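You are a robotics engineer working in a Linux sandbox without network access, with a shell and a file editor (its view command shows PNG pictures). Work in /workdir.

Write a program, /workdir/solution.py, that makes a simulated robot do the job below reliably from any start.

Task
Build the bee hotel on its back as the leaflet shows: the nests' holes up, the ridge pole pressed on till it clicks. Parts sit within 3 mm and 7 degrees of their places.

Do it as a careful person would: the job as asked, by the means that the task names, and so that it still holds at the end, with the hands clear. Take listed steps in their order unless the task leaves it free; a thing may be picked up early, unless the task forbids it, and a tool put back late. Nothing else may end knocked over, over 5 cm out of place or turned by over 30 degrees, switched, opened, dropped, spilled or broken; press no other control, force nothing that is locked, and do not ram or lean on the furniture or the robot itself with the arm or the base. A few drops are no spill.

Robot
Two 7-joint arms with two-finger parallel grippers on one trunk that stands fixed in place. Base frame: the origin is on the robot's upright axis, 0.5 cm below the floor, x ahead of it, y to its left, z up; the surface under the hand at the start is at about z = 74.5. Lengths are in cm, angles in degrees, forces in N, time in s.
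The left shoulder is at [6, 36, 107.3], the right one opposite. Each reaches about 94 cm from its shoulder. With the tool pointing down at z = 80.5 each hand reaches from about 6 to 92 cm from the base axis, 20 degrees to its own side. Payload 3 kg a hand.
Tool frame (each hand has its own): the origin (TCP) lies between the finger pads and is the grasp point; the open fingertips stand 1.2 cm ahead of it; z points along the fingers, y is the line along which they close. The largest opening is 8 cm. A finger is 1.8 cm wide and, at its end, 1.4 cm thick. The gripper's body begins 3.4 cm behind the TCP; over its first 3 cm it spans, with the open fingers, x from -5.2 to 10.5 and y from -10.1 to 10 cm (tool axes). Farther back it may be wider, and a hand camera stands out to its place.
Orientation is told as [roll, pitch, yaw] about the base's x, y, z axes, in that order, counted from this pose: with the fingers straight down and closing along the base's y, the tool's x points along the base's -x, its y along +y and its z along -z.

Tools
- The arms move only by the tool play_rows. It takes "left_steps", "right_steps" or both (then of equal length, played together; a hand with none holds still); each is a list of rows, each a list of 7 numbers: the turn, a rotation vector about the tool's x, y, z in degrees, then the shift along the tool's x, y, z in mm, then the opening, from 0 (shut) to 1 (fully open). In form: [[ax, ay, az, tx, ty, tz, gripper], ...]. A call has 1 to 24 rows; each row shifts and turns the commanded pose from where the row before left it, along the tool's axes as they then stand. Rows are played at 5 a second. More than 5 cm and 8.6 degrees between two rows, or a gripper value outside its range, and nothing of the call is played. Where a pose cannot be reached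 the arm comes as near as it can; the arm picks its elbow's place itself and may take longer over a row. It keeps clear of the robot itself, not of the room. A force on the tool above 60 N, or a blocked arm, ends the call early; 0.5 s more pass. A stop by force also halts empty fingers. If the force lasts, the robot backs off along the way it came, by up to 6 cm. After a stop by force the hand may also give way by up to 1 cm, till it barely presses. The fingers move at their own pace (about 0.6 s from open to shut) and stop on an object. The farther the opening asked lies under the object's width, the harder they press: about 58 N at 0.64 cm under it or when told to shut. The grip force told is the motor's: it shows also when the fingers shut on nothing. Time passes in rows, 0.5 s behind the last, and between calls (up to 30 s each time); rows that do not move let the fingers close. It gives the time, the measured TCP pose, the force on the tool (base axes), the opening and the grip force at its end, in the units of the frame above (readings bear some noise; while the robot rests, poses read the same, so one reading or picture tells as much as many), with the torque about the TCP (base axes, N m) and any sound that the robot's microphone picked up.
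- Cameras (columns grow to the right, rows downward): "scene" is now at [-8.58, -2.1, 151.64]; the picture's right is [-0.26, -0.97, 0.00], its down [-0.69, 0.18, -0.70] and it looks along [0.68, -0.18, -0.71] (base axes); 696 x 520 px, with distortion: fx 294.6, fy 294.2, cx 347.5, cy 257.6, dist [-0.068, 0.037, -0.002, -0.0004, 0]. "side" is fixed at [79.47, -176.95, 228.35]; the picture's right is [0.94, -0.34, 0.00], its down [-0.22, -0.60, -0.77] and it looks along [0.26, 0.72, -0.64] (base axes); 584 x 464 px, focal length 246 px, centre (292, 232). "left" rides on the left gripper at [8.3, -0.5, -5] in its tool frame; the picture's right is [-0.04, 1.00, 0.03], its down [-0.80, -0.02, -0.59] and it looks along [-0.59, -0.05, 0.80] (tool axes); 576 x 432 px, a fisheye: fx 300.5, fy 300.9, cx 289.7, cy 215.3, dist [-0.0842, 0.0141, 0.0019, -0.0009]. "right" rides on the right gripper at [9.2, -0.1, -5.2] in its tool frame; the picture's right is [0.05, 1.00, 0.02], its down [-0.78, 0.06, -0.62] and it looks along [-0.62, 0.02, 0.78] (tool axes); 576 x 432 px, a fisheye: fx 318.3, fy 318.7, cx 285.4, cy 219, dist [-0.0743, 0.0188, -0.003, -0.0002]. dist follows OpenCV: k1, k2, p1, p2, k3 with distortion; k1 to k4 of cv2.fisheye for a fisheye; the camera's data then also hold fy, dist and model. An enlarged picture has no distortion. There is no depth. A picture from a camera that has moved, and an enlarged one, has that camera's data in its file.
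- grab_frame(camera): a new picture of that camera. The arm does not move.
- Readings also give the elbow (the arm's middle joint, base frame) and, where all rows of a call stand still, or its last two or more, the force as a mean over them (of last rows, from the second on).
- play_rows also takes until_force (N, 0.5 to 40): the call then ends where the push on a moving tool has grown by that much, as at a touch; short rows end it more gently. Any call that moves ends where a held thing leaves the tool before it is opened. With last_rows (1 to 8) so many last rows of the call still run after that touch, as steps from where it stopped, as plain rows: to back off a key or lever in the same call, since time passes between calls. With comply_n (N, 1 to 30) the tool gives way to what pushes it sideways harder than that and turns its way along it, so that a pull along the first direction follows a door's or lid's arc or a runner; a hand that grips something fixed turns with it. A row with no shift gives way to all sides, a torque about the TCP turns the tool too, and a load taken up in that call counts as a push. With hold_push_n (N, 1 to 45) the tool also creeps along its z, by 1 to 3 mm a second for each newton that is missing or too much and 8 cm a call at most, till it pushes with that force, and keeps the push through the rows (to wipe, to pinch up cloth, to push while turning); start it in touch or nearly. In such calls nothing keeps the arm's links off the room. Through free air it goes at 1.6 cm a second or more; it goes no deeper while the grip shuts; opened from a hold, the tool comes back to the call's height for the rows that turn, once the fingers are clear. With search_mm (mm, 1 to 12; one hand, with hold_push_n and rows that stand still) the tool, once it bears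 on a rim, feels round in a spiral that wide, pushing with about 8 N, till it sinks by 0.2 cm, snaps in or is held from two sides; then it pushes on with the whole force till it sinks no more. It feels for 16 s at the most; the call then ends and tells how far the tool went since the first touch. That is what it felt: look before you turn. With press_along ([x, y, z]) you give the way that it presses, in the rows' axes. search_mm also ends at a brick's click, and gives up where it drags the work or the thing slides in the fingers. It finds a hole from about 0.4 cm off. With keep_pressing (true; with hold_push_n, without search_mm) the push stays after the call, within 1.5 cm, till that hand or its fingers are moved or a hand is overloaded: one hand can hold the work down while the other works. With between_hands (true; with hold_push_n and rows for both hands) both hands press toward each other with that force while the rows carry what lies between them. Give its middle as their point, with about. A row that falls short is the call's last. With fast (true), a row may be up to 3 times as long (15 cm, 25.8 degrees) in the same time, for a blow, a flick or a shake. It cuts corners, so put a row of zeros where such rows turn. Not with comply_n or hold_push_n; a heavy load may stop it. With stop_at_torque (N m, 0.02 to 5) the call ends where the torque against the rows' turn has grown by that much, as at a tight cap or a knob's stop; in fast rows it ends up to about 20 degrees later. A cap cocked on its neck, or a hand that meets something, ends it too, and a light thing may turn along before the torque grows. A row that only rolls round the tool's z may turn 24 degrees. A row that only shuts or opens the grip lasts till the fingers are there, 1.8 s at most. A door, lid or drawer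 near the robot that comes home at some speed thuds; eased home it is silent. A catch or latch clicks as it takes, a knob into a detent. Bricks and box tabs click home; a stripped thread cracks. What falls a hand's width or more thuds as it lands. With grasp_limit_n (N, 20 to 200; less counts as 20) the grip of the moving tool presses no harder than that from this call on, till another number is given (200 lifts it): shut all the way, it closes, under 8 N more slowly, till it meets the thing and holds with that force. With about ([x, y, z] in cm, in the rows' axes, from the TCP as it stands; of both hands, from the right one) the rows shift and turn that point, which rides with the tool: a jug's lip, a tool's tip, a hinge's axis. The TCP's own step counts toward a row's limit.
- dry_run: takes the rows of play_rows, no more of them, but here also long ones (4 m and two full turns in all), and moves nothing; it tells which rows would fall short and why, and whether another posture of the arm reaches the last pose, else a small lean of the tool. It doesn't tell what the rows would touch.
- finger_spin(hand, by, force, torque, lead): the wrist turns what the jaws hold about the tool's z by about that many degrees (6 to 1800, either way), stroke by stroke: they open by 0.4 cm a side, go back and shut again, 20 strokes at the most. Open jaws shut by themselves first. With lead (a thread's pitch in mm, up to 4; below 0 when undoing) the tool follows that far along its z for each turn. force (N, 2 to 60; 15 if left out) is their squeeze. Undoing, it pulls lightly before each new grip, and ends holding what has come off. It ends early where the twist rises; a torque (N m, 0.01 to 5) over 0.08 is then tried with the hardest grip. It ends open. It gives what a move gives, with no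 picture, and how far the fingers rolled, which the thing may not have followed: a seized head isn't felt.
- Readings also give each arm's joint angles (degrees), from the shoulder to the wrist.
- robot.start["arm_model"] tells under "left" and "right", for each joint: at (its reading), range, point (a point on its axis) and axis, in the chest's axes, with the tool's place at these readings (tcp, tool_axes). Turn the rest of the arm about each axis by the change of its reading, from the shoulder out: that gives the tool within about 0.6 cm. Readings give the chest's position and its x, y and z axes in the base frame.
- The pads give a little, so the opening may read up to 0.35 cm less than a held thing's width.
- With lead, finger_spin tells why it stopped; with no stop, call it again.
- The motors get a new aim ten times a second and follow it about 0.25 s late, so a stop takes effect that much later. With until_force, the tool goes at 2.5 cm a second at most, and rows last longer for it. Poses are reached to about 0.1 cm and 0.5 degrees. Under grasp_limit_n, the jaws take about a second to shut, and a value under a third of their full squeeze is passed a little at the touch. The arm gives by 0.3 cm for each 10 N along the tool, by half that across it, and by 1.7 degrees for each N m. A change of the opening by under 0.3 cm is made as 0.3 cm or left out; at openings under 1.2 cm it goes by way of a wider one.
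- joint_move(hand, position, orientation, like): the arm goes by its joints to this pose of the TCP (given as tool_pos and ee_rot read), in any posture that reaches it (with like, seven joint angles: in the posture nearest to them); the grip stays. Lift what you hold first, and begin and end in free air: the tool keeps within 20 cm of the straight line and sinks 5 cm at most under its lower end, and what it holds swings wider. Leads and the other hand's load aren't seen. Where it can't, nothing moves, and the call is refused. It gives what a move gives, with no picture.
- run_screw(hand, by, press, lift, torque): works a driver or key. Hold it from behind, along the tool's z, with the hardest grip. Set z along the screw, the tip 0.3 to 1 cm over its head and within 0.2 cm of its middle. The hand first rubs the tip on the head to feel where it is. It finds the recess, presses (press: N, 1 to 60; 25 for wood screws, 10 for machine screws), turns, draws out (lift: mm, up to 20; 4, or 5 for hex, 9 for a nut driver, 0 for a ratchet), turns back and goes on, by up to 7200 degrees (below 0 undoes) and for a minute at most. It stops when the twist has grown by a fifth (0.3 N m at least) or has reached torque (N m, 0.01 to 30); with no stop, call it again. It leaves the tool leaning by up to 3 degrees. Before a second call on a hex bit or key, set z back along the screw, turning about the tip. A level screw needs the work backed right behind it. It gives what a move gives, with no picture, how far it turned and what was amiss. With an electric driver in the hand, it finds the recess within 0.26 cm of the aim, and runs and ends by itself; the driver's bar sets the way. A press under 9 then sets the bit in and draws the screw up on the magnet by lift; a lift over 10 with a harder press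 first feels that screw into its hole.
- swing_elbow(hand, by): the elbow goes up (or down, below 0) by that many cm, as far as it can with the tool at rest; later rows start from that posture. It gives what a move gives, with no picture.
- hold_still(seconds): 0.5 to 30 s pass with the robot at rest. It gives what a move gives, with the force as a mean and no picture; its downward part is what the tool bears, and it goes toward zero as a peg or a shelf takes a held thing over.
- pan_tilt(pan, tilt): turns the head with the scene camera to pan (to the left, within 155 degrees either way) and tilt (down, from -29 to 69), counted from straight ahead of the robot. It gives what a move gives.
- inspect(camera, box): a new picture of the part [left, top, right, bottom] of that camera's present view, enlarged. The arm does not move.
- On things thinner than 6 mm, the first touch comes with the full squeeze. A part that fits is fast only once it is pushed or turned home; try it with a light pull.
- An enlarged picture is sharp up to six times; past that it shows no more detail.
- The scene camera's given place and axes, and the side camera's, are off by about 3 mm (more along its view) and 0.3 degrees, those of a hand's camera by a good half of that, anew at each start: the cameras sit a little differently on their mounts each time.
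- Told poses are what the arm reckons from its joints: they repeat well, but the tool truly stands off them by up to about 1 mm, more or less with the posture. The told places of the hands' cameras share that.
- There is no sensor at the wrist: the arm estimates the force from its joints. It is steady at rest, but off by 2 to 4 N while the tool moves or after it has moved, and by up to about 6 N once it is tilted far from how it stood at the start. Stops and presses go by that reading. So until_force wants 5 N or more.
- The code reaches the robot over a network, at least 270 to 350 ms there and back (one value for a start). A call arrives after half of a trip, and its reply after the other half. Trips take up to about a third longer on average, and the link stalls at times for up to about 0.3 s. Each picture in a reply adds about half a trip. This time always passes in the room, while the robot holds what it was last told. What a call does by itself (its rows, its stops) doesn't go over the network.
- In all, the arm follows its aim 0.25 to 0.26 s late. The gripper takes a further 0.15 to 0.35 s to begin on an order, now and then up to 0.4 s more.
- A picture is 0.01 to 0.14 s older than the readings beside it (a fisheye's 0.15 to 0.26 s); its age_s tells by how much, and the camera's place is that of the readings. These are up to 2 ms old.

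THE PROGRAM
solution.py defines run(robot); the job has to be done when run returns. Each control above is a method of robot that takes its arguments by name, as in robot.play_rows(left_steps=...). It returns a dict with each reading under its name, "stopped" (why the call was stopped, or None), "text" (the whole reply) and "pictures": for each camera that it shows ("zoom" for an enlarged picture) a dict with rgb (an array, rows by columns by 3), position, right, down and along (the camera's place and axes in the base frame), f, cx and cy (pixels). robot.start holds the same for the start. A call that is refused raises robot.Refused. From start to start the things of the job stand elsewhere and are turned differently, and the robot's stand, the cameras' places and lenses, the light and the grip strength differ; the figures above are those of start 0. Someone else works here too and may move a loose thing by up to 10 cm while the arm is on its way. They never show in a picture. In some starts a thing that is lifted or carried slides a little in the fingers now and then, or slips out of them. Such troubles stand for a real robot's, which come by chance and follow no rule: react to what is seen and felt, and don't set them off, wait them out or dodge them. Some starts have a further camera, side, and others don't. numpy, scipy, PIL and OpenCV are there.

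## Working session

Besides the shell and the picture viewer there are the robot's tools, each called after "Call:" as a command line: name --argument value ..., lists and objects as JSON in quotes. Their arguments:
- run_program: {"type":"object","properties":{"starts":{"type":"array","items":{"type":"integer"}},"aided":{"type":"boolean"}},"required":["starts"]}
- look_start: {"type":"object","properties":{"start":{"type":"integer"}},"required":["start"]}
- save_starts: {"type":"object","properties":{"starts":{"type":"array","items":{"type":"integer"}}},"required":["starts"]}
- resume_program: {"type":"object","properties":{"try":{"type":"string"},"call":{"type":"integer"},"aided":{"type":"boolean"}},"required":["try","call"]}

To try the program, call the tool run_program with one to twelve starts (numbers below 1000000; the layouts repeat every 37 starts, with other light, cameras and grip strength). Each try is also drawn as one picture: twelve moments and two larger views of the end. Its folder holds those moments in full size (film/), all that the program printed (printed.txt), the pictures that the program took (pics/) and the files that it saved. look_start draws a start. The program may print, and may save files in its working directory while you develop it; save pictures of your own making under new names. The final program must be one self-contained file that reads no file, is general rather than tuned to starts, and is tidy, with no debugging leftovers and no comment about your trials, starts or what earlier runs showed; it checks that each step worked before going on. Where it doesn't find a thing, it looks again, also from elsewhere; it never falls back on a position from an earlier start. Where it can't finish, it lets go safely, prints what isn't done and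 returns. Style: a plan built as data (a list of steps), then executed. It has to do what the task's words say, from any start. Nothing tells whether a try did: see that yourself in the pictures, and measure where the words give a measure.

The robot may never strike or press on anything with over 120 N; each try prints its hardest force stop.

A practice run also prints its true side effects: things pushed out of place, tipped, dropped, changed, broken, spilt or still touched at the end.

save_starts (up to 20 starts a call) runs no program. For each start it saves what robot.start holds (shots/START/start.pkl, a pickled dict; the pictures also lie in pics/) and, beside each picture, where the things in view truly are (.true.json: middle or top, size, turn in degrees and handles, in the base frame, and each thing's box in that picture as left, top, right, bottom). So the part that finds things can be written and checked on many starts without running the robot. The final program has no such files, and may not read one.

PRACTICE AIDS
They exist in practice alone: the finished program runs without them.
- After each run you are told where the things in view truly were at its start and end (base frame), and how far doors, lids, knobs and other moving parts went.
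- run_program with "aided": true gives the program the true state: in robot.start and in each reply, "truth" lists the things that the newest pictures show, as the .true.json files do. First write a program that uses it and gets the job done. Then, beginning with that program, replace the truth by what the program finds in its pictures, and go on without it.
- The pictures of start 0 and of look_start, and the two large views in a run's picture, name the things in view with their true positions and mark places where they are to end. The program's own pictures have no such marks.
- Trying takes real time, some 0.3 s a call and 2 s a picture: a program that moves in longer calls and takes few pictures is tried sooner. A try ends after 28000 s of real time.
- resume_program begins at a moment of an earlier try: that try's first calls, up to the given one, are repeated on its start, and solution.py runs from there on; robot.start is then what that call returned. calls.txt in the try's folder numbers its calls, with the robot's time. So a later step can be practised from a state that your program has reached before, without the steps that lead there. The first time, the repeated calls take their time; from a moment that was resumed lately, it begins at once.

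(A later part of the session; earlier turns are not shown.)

```bash
cd /workdir; ls; ls runs | head -50; wc -l src/*.py; cat runs/013_start88/log.txt | cut -c1-220 | tail -80
```

```text
__pycache__
dev
pics
runs
shots
solution.py
src
start0
003_start0
004_start0
005_start0
006_start37
006_start38
006_start39
006_start40
006_start41
006_start42
007_start0
008_start0
009_start0
009_start20
010_start75
010_start76
010_start77
011_start76
012_start106
012_start78
012_start88
013_start78
013_start88
L
  100 src/a_geometry.py
  313 src/b_models.py
  231 src/c_vision.py
  178 src/d_arm.py
  152 src/e_bench.py
   60 src/f_routes.py
  234 src/g_planner.py
  137 src/h_scout.py
  243 src/i_builder.py
 1648 total
[ 481| 411]     play l 12 {'until_force': 8.0} (74.74 13.79 76.15|yaw -120.1 tilt 0.5) F [ 1.2 -1.4  2.5] open 3.4  
[ 481| 411]     settled [-0.06 -0.04 -0.01] [0.6 0.2 0. ]
[ 482| 412]     play l 0  (74.73 13.80 76.15|yaw -120.1 tilt 0.5) F [ 0.3 -1.   0.4] open 2.04  
[ 485| 414]   hop [73.74 12.05 78.25] ('hand', 'left', 'cost 0.3 short 0.00', 'pitch -0', '(48.00 0.00 97.66|yaw -60.0 tilt 0.0)')
[ 496| 423]   refit ridge pole v53 [ 0.03 -0.01 -0.02] [ 0.  -0.1 -0.1] [0.89 0.89 0.69]
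[ 504| 429]   refit ridge pole v54 [ 0.07 -0.13 -0.07] [-0.4 -0.  -0.1] [0.8  0.94 1.  ]
[ 508| 434]     play r 12 {'until_force': 8.0} (47.89 0.06 105.09|yaw 119.9 tilt 0.7) F [1.  0.  0.1] open 3.56  
[ 508| 434]     settled [0.03 0.05 0.02] [-0.1 -0.1 -0.1]
[ 510| 436]     play r 0  (47.91 0.07 105.12|yaw 119.9 tilt 0.8) F [ 2.1  0.  -0.9] open 2.08  
[ 510| 436]   let go at (4.54 -9.05 22.82|yaw 67.7 tilt 0.8) F [-5.2  0.5  2.7]
[ 512| 438]     play l 0  (47.69 0.47 99.64|yaw 159.2 tilt 90.3) F [-6.   0.3  2.5] open 3.52  
[ 514| 441]   hop [ 47.95   0.07 101.52] ('seat', 'right', 'cost 0.3 short 0.00', 'pitch 1', '(0.00 13.74 1.40|yaw 0.0 tilt 0.0)')
[ 521| 448] !! build Setback the left arm fell short
[ 521| 448] !!! RECOVER Setback the left arm fell short
[ 522| 449]     play l 0  (38.01 31.16 104.96|yaw -22.6 tilt 53.3) F [-4.4 -0.3  0.9] open 3.52  
[ 523| 450]     play r 0  (47.88 0.11 105.07|yaw 119.9 tilt 0.9) F [ 0.7  0.8 -0.3] open 2.08  
[ 523| 450] STEP [3] ridge pole
[ 523| 450]   hop [ 47.91   0.06 101.48] ('seat', 'right', 'cost 0.3 short 0.00', 'pitch 1', '(0.00 13.74 1.40|yaw 0.0 tilt 0.0)')
[ 524| 451]     play l 14  (38.00 31.25 104.93|yaw -22.6 tilt 53.4) F [-4.8 -0.6 -0.1] open 3.52  {'left hand out of reach, approached as far as the arm can': 'row 2 (row 2: joint 5, 6 at its end (1 is at the shoulder); 
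[ 524| 451] !! build Setback the left arm fell short
[ 524| 451] !!! RECOVER Setback the left arm fell short
[ 526| 453]     play l 0  (38.00 31.24 104.93|yaw -22.6 tilt 53.3) F [-4.8 -0.6 -0.1] open 3.52  
[ 527| 454]     play r 0  (47.88 0.10 105.07|yaw 119.9 tilt 0.9) F [ 0.7  0.9 -0.3] open 2.08  
[ 527| 454] STEP [3] ridge pole
[ 527| 454]   hop [ 47.91   0.05 101.48] ('seat', 'right', 'cost 0.3 short 0.00', 'pitch 1', '(0.00 13.74 1.40|yaw 0.0 tilt 0.0)')
[ 529| 455]     play l 14  (38.00 31.25 104.95|yaw -22.4 tilt 52.6) F [-4.4  0.4  0.8] open 3.52  {'left hand out of reach, approached as far as the arm can': 'row 2 (row 2: joint 5, 6 at its end (1 is at the shoulder); 
[ 529| 455] !! build Setback the left arm fell short
[ 529| 455] !!! RECOVER Setback the left arm fell short
[ 530| 456]     play l 0  (38.00 31.26 104.94|yaw -22.4 tilt 52.7) F [-3.9  0.3  0.5] open 3.52  
[ 531| 458]     play r 0  (47.88 0.11 105.07|yaw 119.9 tilt 0.9) F [ 1.7  0.6 -0.3] open 2.08  
[ 531| 458] STEP [3] ridge pole
[ 531| 458]   hop [ 47.91   0.06 101.48] ('seat', 'right', 'cost 0.3 short 0.00', 'pitch 1', '(0.00 13.74 1.40|yaw 0.0 tilt 0.0)')
[ 532| 459]     play l 14  (38.01 31.37 104.95|yaw -22.4 tilt 52.7) F [-4.2  0.   1.6] open 3.52  {'left hand out of reach, approached as far as the arm can': 'row 2 (row 2: joint 5, 6 at its end (1 is at the shoulder); 
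[ 532| 459] !! build Setback the left arm fell short
[ 532| 459] !!! RECOVER Setback the left arm fell short
[ 533| 460]     play l 0  (38.01 31.36 104.95|yaw -22.4 tilt 52.7) F [-4.2 -0.1  1.6] open 3.52  
[ 534| 462]     play r 0  (47.88 0.10 105.07|yaw 119.9 tilt 0.9) F [ 1.7  0.6 -0.2] open 2.08  
[ 534| 462] STEP [3] ridge pole
[ 535| 462]   hop [ 47.91   0.05 101.48] ('seat', 'right', 'cost 0.3 short 0.00', 'pitch 1', '(0.00 13.74 1.40|yaw 0.0 tilt 0.0)')
[ 536| 463]     play l 14  (38.02 31.46 104.95|yaw -21.9 tilt 52.7) F [-4.6 -0.4  0.9] open 3.52  {'left hand out of reach, approached as far as the arm can': 'row 2 (row 2: joint 5, 6 at its end (1 is at the shoulder); 
[ 536| 463] !! build Setback the left arm fell short
[ 536| 463] !!! RECOVER Setback the left arm fell short
[ 537| 464]     play l 0  (38.02 31.46 104.95|yaw -21.9 tilt 52.7) F [-4.5 -0.4  0.8] open 3.52  
[ 538| 466]     play r 0  (47.88 0.10 105.07|yaw 119.9 tilt 0.9) F [ 1.9  0.4 -0.4] open 2.08  
[ 538| 466] STEP [3] ridge pole
[ 538| 466]   hop [ 47.91   0.05 101.48] ('seat', 'right', 'cost 0.3 short 0.00', 'pitch 1', '(0.00 13.74 1.40|yaw 0.0 tilt 0.0)')
[ 539| 467]     play l 14  (38.02 31.47 104.94|yaw -22.4 tilt 52.2) F [-3.7 -0.5 -0.4] open 3.52  {'left hand out of reach, approached as far as the arm can': 'row 2 (row 2: joint 5, 6 at its end (1 is at the shoulder); 
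[ 539| 467] !! build Setback the left arm fell short
[ 539| 467] !!! RECOVER Setback the left arm fell short
[ 540| 468]     play l 0  (38.02 31.45 104.95|yaw -22.4 tilt 52.2) F [-3.8 -0.7 -0.5] open 3.52  
[ 541| 469]     play r 0  (47.88 0.10 105.07|yaw 119.9 tilt 0.9) F [1.6 0.4 0.5] open 2.08  
[ 541| 469] STEP [3] ridge pole
[ 541| 469]   hop [ 47.91   0.05 101.48] ('seat', 'right', 'cost 0.3 short 0.00', 'pitch 1', '(0.00 13.74 1.40|yaw 0.0 tilt 0.0)')
[ 543| 471]     play l 14  (38.02 31.55 104.85|yaw -21.7 tilt 51.9) F [-4.  -0.6  0.7] open 3.52  {'left hand out of reach, approached as far as the arm can': 'row 2 (row 2: joint 5, 6 at its end (1 is at the shoulder); 
[ 543| 471] !! build Setback the left arm fell short
[ 543| 471] !!! RECOVER Setback the left arm fell short
[ 544| 472]     play l 0  (38.02 31.55 104.86|yaw -21.7 tilt 52.0) F [-4.  -0.5  0.6] open 3.52  
[ 545| 473]     play r 0  (47.88 0.10 105.07|yaw 119.9 tilt 0.9) F [1.6 0.4 0.5] open 2.08  
[ 545| 473] STEP [3] ridge pole
[ 545| 473]   hop [ 47.91   0.05 101.48] ('seat', 'right', 'cost 0.3 short 0.00', 'pitch 1', '(0.00 13.74 1.40|yaw 0.0 tilt 0.0)')
[ 546| 474]     play l 14  (38.01 31.66 104.88|yaw -21.7 tilt 52.0) F [-4.2 -0.9  0.4] open 3.52  {'left hand out of reach, approached as far as the arm can': 'row 2 (row 2: joint 5, 6 at its end (1 is at the shoulder); 
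[ 546| 474] !! build Setback the left arm fell short
[ 548| 476]     play l 14  (37.97 31.71 104.89|yaw -21.7 tilt 51.6) F [-4.   0.3 -0.3] open 7.96  {'left hand out of reach, approached as far as the arm can': 'row 2 (row 2: joint 5, 6 at its end (1 is at the shoulder); 
[ 548| 476] CRASH Traceback (most recent call last):
  File "solution.py", line 1714, in run
    try: _run(robot); log('END')
         ~~~~^^^^^^^
  File "solution.py", line 1648, in run
    builder.stand_clear()
    ~~~~~~~~~~~~~~~~~~~^^
  File "solution.py", line 1635, in stand_clear
    self.park(arm)
    ~~~~~~~~~^^^^^
  File "solution.py", line 1297, in park
    arm.move(*route(self.bench, arm, home))
    ~~~~~~~~^^^^^^^^^^^^^^^^^^^^^^^^^^^^^^^
  File "solution.py", line 776, in move
    raise Setback(f"the {self.side} arm fell short")
<run_path>.Setback: the left arm fell short
```

```bash
cd /workdir; cat src/a_geometry.py src/b_models.py
```

```text
"""Builds the bee hotel on its back, step by step as the leaflet shows.

Every part is found by fitting its model to the hand cameras' pictures.  Lengths are in cm,
angles in degrees, and a pose is a 4 x 4 matrix in the base frame unless it is named otherwise.
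"""
import copy
import functools
import itertools
from collections import namedtuple

import cv2
import numpy as np
from scipy import fft, ndimage
from scipy.spatial import ConvexHull, cKDTree
from scipy.spatial.transform import Rotation

# ---------------------------------------------------------------------------- poses

X, Y, Z = np.eye(3)


def unit(v):
    v = np.asarray(v, float)
    return v / np.maximum(np.linalg.norm(v, axis=-1, keepdims=True), 1e-9)


def pose(position=(0, 0, 0), axes=np.eye(3)):
    matrix = np.eye(4)
    matrix[:3, :3], matrix[:3, 3] = axes, position
    return matrix


def turn(rotvec):
    return pose(axes=cv2.Rodrigues(np.radians(rotvec))[0])


def flat_pose(x, y, z, yaw=0.0):
    return pose((x, y, z)) @ turn(Z * yaw)


def inverse(matrix):
    return pose(-matrix[:3, :3].T @ matrix[:3, 3], matrix[:3, :3].T)


def apply(matrix, points):
    return np.asarray(points, float) @ matrix[:3, :3].T + matrix[:3, 3]


def shifted(matrix, by):
    return pose(by) @ matrix


def scaled(matrix, factor):
    return pose(matrix[:3, 3] * factor, matrix[:3, :3])


def turn_between(a, b):
    """The rotation vector from pose a to pose b, in a's axes."""
    return Rotation.from_matrix(a[:3, :3].T @ b[:3, :3]).as_rotvec(degrees=True)


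def angle_between(a, b):
    return np.degrees(np.arccos(np.clip((np.sum(a[:3, :3] * b[:3, :3]) - 1) / 2, -1, 1)))


def gap(a, b):
    return np.linalg.norm(a[:3, 3] - b[:3, 3])


def heading(v):
    return np.degrees(np.arctan2(v[1], v[0]))


def wrap(angle, period=360.0):
    return (angle + period / 2) % period - period / 2


def ring(radius, count, centre=(0, 0), start=0.0):
    angles = np.radians(start + 360 * np.arange(count) / count)
    return np.add(centre, radius * np.c_[np.cos(angles), np.sin(angles)])


def stack(*layers):
    """The corners of a solid, from (outline, height) pairs."""
    return np.vstack([np.c_[outline, np.full(len(outline), z)] for outline, z in layers])


def box(x, y, z):
    return np.array(list(itertools.product(x, y, z)), float)


def rectangle(half_x, half_y, centre=(0, 0)):
    return np.add(centre, [(-half_x, -half_y), (half_x, -half_y), (half_x, half_y), (-half_x, half_y)])


def along(a, b, spacing):
    count = max(1, int(round(np.linalg.norm(b - a) / spacing)))
    return a + (b - a) * ((np.arange(count) + 0.5) / count)[:, None]


# ---------------------------------------------------------------------------- the kit's parts
# Sizes are for a kit of scale 1; the scale of the kit at hand is measured.  A part's origin is
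# the middle of its underside.  The shell's is under the middle of its box, with y to the ridge.

FLOOR, RIM, PEG_TOP = 1.4, 5.8, 4.0
OUTER, INNER, GROOVE = 8.1, 6.9, 7.31
PITCH, SLOT = 4.8, 0.66
DIVIDER = (14.5, 0.6, 4.4)
NEST = (3.96, 3.96, 6.4)
NEST_TIPS = (0, 0, NEST[2] - 1.8)
GABLE = (14.4, 4.1, 4.4)
ROOF = (11.0, 1.4, 7.5)
POLE = (2.2, 2.2, 8.3)
GABLE_PEG, GABLE_BORE = (2.6, 9.42), -0.81
ROOF_MIDDLE, ROOF_BORE, ROOF_SLOPE = (5.845, 10.46), 3.2, 32.0
RIDGE_PEG, POLE_BORE = 13.74, 0.42
PLATE_TIP, EAVE = 15.11, 10.9
RACK_FLOOR, RACK_TOP = 0.8, 2.4
LEAFLET = (14.5, 42.0, 27.0)


# A way to stand or lie on the table: the outline that then shows from above, its height, and where to grip.
Rest = namedtuple("Rest", "pose outline height period clamps")
# A place to grip a part: the point between the fingertips, the heading of the jaws' line, and the width.
# One that costs ROUGH lets the part turn in the jaws, and serves only to fetch it to a better place.
Clamp = namedtuple("Clamp", "tips yaw width cost", defaults=[0.0])
ROUGH = 4.0


def border(polygon):
    """Points round a counter-clockwise polygon, each with the normal that points inward."""
    return np.array([(point, unit(b - a)[::-1] * (-1, 1))
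                     for a, b in zip(polygon, np.roll(polygon, -1, axis=0)) for point in along(a, b, 0.25)])


class Shape:
    """A union of convex solids, with the edges a camera can see of it and points on its skin."""

    def __init__(self, size, colour, period, clamps=()):
        self.size, self.colour, self.period, self.clamps = np.array(size), colour, period, list(clamps)
        self.solids, self.corners = [], np.zeros((0, 3))
        self.edges = np.zeros((0, 4, 3))    # point, direction, and each side's normal times its width
        self.outline = np.zeros((0, 2, 2))  # the top face's border: point, and normal into the face
        self.skin = np.zeros((0, 3))
        self.lying = []

    @property
    def upright(self):
        return Rest(np.eye(4), self.outline, self.size[2], self.period, self.clamps)

    def add_solid(self, corners, shown=lambda points, directions: True, spacing=0.5):
        planes = ConvexHull(corners).equations
        planes = planes[np.unique(planes.round(3) + 0.0, axis=0, return_index=True)[1]]
        on = np.abs(corners @ planes[:, :3].T + planes[:, 3]) < 2e-3
        edges = []
        for i, j in itertools.combinations(range(len(planes)), 2):
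            ends = corners[on[:, i] & on[:, j]]
            if len(ends) == 2:
                way = unit(ends[1] - ends[0])
                sides = [planes[k, :3] * np.linalg.norm(np.cross(corners[on[:, k]] - ends[0], way), axis=1).max()
                         for k in (i, j)]
                edges += [(point, way, *sides) for point in along(*ends, 0.35)]
        edges = np.array(edges)
        edges = edges[shown(edges[:, 0], edges[:, 1]) & (self.depth(edges[:, 0]) > 0.01)]
        apart = (self.edges[:, 0] @ planes[:, :3].T + planes[:, 3]).max(axis=1) > 0.01
        self.edges = np.vstack([self.edges[apart], edges])
        grid = box(*(np.linspace(a, b, int((b - a) / spacing) + 2) for a, b in zip(corners.min(0), corners.max(0))))
        depths = grid @ planes[:, :3].T + planes[:, 3]
        skin = (grid - depths.max(1)[:, None] * planes[depths.argmax(1), :3])[np.abs(depths.max(1)) < spacing / 2]
        skin = skin[(skin @ planes[:, :3].T + planes[:, 3]).max(axis=1) < 0.02]
        self.skin = np.vstack([self.skin, skin, corners])
        self.solids.append(planes)
        self.corners = np.vstack([self.corners, corners])

    def add_border(self, polygon, hole=False, drawn=True):
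        """A border of the top face, counter-clockwise; drawn if it is not an edge of a solid already."""
        self.outline = np.vstack([self.outline, border(polygon) * [[1], [-1 if hole else 1]]])
        for point, (x, y) in border(polygon) if drawn else ():
            self.add_mark((*point, self.size[2]), (y, -x, 0), Z)

    def add_lying(self, rotvec, rounded=False, period=180):
        corners = apply(turn(rotvec), self.corners)
        low, high = corners.min(axis=0), corners.max(axis=0)
        shift = -np.r_[(low + high)[:2] / 2, low[2]]
        flat = (corners + shift)[:, :2].round(2)
        length, width, height = high - low
        tips = max(0.15, height / 2 - 0.85)
        clamps = [Clamp((x * length, 0, tips), 90, width) for x in (0, -0.25, 0.25)]
        clamps += [Clamp((x * length, 0, tips), 90 + skew, width + abs(skew) / 18, ROUGH)
                   for x in (0, -0.33, 0.33) for skew in (-45, -25, 25, 45) if width < 3]
        self.lying.append(Rest(pose(shift) @ turn(rotvec), border(flat[ConvexHull(flat).vertices]),
                               height / (2 if rounded else 1), period, clamps))

    def add_hole(self, centre, radius):
        self.add_border(ring(radius / np.cos(np.pi / 8), 8, centre), hole=True)

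    def add_mark(self, point, direction, facing):
        """An edge that shows whenever the surface that bears it faces the camera."""
        self.edges = np.vstack([self.edges, [(point, direction, facing, np.zeros(3))]])

    def depth(self, points):
        """Roughly how far the points lie outside the shape."""
        depths = [(points @ planes[:, :3].T + planes[:, 3]).max(axis=1) for planes in self.solids]
        return np.min(depths, axis=0) if depths else np.ones(len(points))


def upright_only(points, directions):
    return np.abs(directions[:, 2]) > 0.99


def make_shell():
    shape = Shape((2 * OUTER, 2 * OUTER, RIM), "wood", 90)
    eave = PLATE_TIP - EAVE * np.tan(np.radians(ROOF_SLOPE))
    plate = [(0, PLATE_TIP), (EAVE, eave), (-EAVE, eave), (EAVE - 0.75, eave - 1.3), (0.75 - EAVE, eave - 1.3)]
    shape.add_solid(stack((plate, 0), (plate, FLOOR)), lambda p, d: p[:, 2] > 0.1)
    shape.add_solid(box((-OUTER, OUTER), (-OUTER, OUTER), (0, FLOOR)), lambda p, d: p[:, 2] > 0.1)
    for quarter in range(4):
        side = turn(Z * 90 * quarter)
        shape.add_solid(apply(side, box((-OUTER, OUTER), (GROOVE, OUTER), (FLOOR, RIM))))
        for span in between_slots(GROOVE):
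            shape.add_solid(apply(side, box(span, (INNER, GROOVE), (FLOOR, RIM))),
                            lambda p, d: np.abs(p[:, :2]).max(axis=1) < INNER + 0.01)
        shape.clamps += [Clamp(apply(side, ((INNER + OUTER) / 2, y, RIM - 2)), 90 * quarter, OUTER - INNER, bool(y))
                         for y in (0, -PITCH, PITCH)]
    bores = [apply(roof_seat(side), [(x, 0, 0)])[0, :2] for side in (-1, 1) for x in (-ROOF_BORE, ROOF_BORE)]
    for peg in [(0, RIDGE_PEG), GABLE_PEG, (-GABLE_PEG[0], GABLE_PEG[1]), *bores]:
        shape.add_solid(stack((ring(0.31, 8, peg), FLOOR), (ring(0.31, 8, peg), PEG_TOP - 0.15)), upright_only)
    shape.add_border(rectangle(OUTER, OUTER), drawn=False)
    shape.add_border(rectangle(INNER, INNER), hole=True, drawn=False)
    return shape


def between_slots(end):
    near, far = (PITCH - SLOT) / 2, (PITCH + SLOT) / 2
    return (-end, -far), (-near, near), (far, end)


def board_clamps(size, aside):
    return [Clamp((x, 0, size[2] - bite), 90, size[1], 2 * bool(x) + 1.9 - bite) for x in (0, -aside, aside) for bite in (1.9, 1.0)]


def make_divider(colour, slots_up):
    shape = Shape(DIVIDER, colour, 180, board_clamps(DIVIDER, PITCH))
    end, half, height = DIVIDER[0] / 2, DIVIDER[1] / 2, DIVIDER[2]
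    middle = height / 2
    profiles = [[(0.1 - end, 0), (end - 0.1, 0), (end, 0.35), (-end, 0.35), (end, middle), (-end, middle)]]
    profiles += [[(a, middle), (b, middle), (a, height - 0.4), (b, height - 0.4), (a + 0.15, height), (b - 0.15, height)]
                 for a, b in between_slots(end)]
    for profile in profiles:
        shape.add_solid(np.array([(x, y, z if slots_up else height - z) for x, z in profile for y in (-half, half)]))
    shape.add_border(rectangle(end - 0.1, half), drawn=False)
    return shape


def make_block():
    shape = Shape(NEST, "red", 180, [Clamp(NEST_TIPS, yaw, 4.0) for yaw in (0, 90)])
    shape.clamps += [Clamp(NEST_TIPS, yaw, 5.0, ROUGH) for yaw in (20, 70, 110, 160)]
    body, face = rectangle(2.01, 2.01), rectangle(1.91, 1.91)
    shape.add_solid(stack((face, 0), (body, 0.11), (body, NEST[2] - 0.11), (face, NEST[2])))
    shape.add_border(rectangle(1.97, 1.97), drawn=False)
    for x in (-0.9, 0.9):
        shape.add_border(rectangle(0.245, 1.3, (x, 0)), hole=True)
    return shape


def make_canes():
    shape = Shape(NEST, "straw", 60, [Clamp(NEST_TIPS, yaw, 3.9) for yaw in range(15, 180, 30)])
    body = ring(NEST[0] / 2, 12)
    shape.add_solid(stack((body, 0), (body, NEST[2])), upright_only)
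    for centre in [(0, 0), *ring(0.795, 6), *ring(1.56, 12)]:
        shape.add_hole(centre, 0.22)
    for x, y in body:
        shape.add_mark((x, y, 0), unit((-y, x, 0)), unit((x, y, -0.4)))
    return shape


def make_log():
    shape = Shape(NEST, "wood", 60, [Clamp(NEST_TIPS, yaw, 3.9) for yaw in range(15, 180, 30)])
    body, face = ring(1.96, 24), ring(1.81, 24)
    shape.add_solid(stack((face, 0), (body, 0.13), (body, NEST[2] - 0.13), (face, NEST[2])),
                    lambda p, d: p[:, 2] < NEST[2] - 0.5)
    shape.add_border(face)
    shape.add_hole((0, 0), 0.34)
    for centre in ring(1.1, 6):
        shape.add_hole(centre, 0.26)
    return shape


def make_gable():
    """The gable is gripped off its middle, where the inner finger finds room between two nests."""
    shape = Shape(GABLE, "yellow", 360, [Clamp((side * PITCH / 2, -0.2, GABLE[2] - 1.2), 90, 3.7) for side in (-1, 1)])
    shape.clamps += [Clamp((side * x, y, GABLE[2] - 1.8), 90 - side * skew, width, ROUGH) for side in (-1, 1)
                     for x, y, skew, width in ((3.2, -0.5, 15, 3.6), (3.2, -0.5, 38, 4.4), (6, -1.25, 0, 1.6), (5.7, -1.25, 30, 2.1))]
    end, half = GABLE[0] / 2, GABLE[1] / 2
    face = np.array([(-end, -half), (end, -half), (end, 0.38 - half), (0.78, half), (-0.78, half), (-end, 0.38 - half)])
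    shape.add_solid(stack((face, 0), (face, GABLE[2])))
    shape.add_border(face, drawn=False)
    for x, y, radius in ((-GABLE_PEG[0], GABLE_BORE, 0.32), (GABLE_PEG[0], GABLE_BORE, 0.42), (0, -0.81, 0.35),
                         (0, 0.8, 0.35), (-1.3, 0, 0.25), (1.3, 0, 0.25), (-4.21, -1.21, 0.25), (4.21, -1.21, 0.25)):
        shape.add_hole((x, y), radius)
    return shape


def make_roof():
    shape = Shape(ROOF, "blue", 180, board_clamps(ROOF, ROOF_BORE))
    face = rectangle(ROOF[0] / 2, ROOF[1] / 2)
    shape.add_solid(stack((face, 0), (face, ROOF[2])))
    shape.add_border(face, drawn=False)
    for x in (-ROOF_BORE, ROOF_BORE):
        shape.add_hole((x, 0), 0.35)
    return shape


def make_pole():
    shape = Shape(POLE, "red", 15, [Clamp((0, 0, POLE[2] - 1.7), yaw, POLE[0]) for yaw in range(0, 180, 30)])
    body = ring(POLE[0] / 2 + 0.01, 20)
    shape.add_solid(stack((body, 0), (body, POLE[2] - 0.24), (ring(POLE[0] / 2 - 0.24, 20), POLE[2])))
    shape.add_border(body, drawn=False)
    for x, y in ring(POLE_BORE, 12):
        shape.add_mark((x, y, 0), unit((-y, x, 0)), -Z)
    shape.add_lying(Y * 90, rounded=True)
    return shape


def make_cheeks(size):
    """The piece of a rack that holds a board of this size, in the board's frame."""
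    shape = Shape((0.82 * size[0], size[1] + 4.4, RACK_TOP), "wood", 180)
    for side in (-1, 1):
        across = side * (size[1] / 2 + np.array([0.1, 2.2]))
        shape.add_solid(box(shape.size[0] * np.array([-0.5, 0.5]), across, (-RACK_FLOOR, RACK_TOP - RACK_FLOOR)))
    return shape


def make_leaflet():
    """The leaflet stands like a tent, with its origin at the foot of its face."""
    shape = Shape(LEAFLET, "white", 360)
    depth, width, height = LEAFLET
    corners = [(x, y, z) for x, z in ((0, 0), (depth, height), (1.5 * depth, 0)) for y in (-width / 2, width / 2)]
    shape.add_solid(np.array(corners), lambda p, d: p[:, 0] < depth + 0.01, spacing=1.2)
    return shape


def roof_seat(side):
    return flat_pose(side * ROOF_MIDDLE[0], ROOF_MIDDLE[1], FLOOR, -side * ROOF_SLOPE)


def make_shapes():
    return {"shell": make_shell(), "white divider": make_divider("white", True),
            "green divider": make_divider("green", False), "nest block": make_block(),
            "cane bundle": make_canes(), "drilled log": make_log(), "gable block": make_gable(),
            "roof board": make_roof(), "ridge pole": make_pole(), "leaflet": make_leaflet()}


class Thing:
    """A shape somewhere in the room."""

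    def __init__(self, kind, shape, at, scale):
        self.kind, self.shape, self.at, self.scale = kind, shape, at, scale
        self.seat = None    # where it sits in the shell's frame, once it is built in
        self.rack = None    # the piece of a rack that it was found in
        self.known_way_up = kind != "ridge pole"

    def copy(self, at):
        return Thing(self.kind, self.shape, at, self.scale)

    def place(self, points):
        return apply(self.at, np.asarray(points) * self.scale)

    @property
    def size(self):
        return self.shape.size * self.scale

    @property
    def middle(self):
        return self.place(Z * self.shape.size[2] / 2)

    @property
    def skin(self):
        return self.place(self.shape.skin)

    @property
    def stands(self):
        return self.at[2, 2] > 0.9

    @property
    def rest(self):
        return max([self.shape.upright, *self.shape.lying], key=lambda rest: rest.pose[2, :3] @ self.at[2, :3])

    def depth(self, points):
        return self.shape.depth(apply(inverse(self.at), points) / self.scale)

    def hides(self, eye, points):
        """Which of the points this thing hides from the eye."""
        back = inverse(self.at)
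        eye = apply(back, eye) / self.scale
        rays = apply(back, points) / self.scale - eye
        low, high = self.shape.corners.min(axis=0), self.shape.corners.max(axis=0)
        near = np.flatnonzero(pierced(np.c_[np.vstack([np.eye(3), -np.eye(3)]), np.r_[-high, low]], eye, rays))
        hidden = np.zeros(len(points), bool)
        if len(near):
            hidden[near] = np.any([pierced(planes, eye, rays[near]) for planes in self.shape.solids], axis=0)
        return hidden


def pierced(planes, eye, rays):
    """Which of the stretches from the eye to eye + ray pass through a convex solid."""
    rates = rays @ planes[:, :3].T + 1e-12
    crossings = -(planes[:, :3] @ eye + planes[:, 3] + 0.01) / rates
    enter = np.where(rates < 0, crossings, 0).max(axis=1, initial=0)
    leave = np.where(rates > 0, crossings, 1).min(axis=1, initial=1)
    return enter < leave
```

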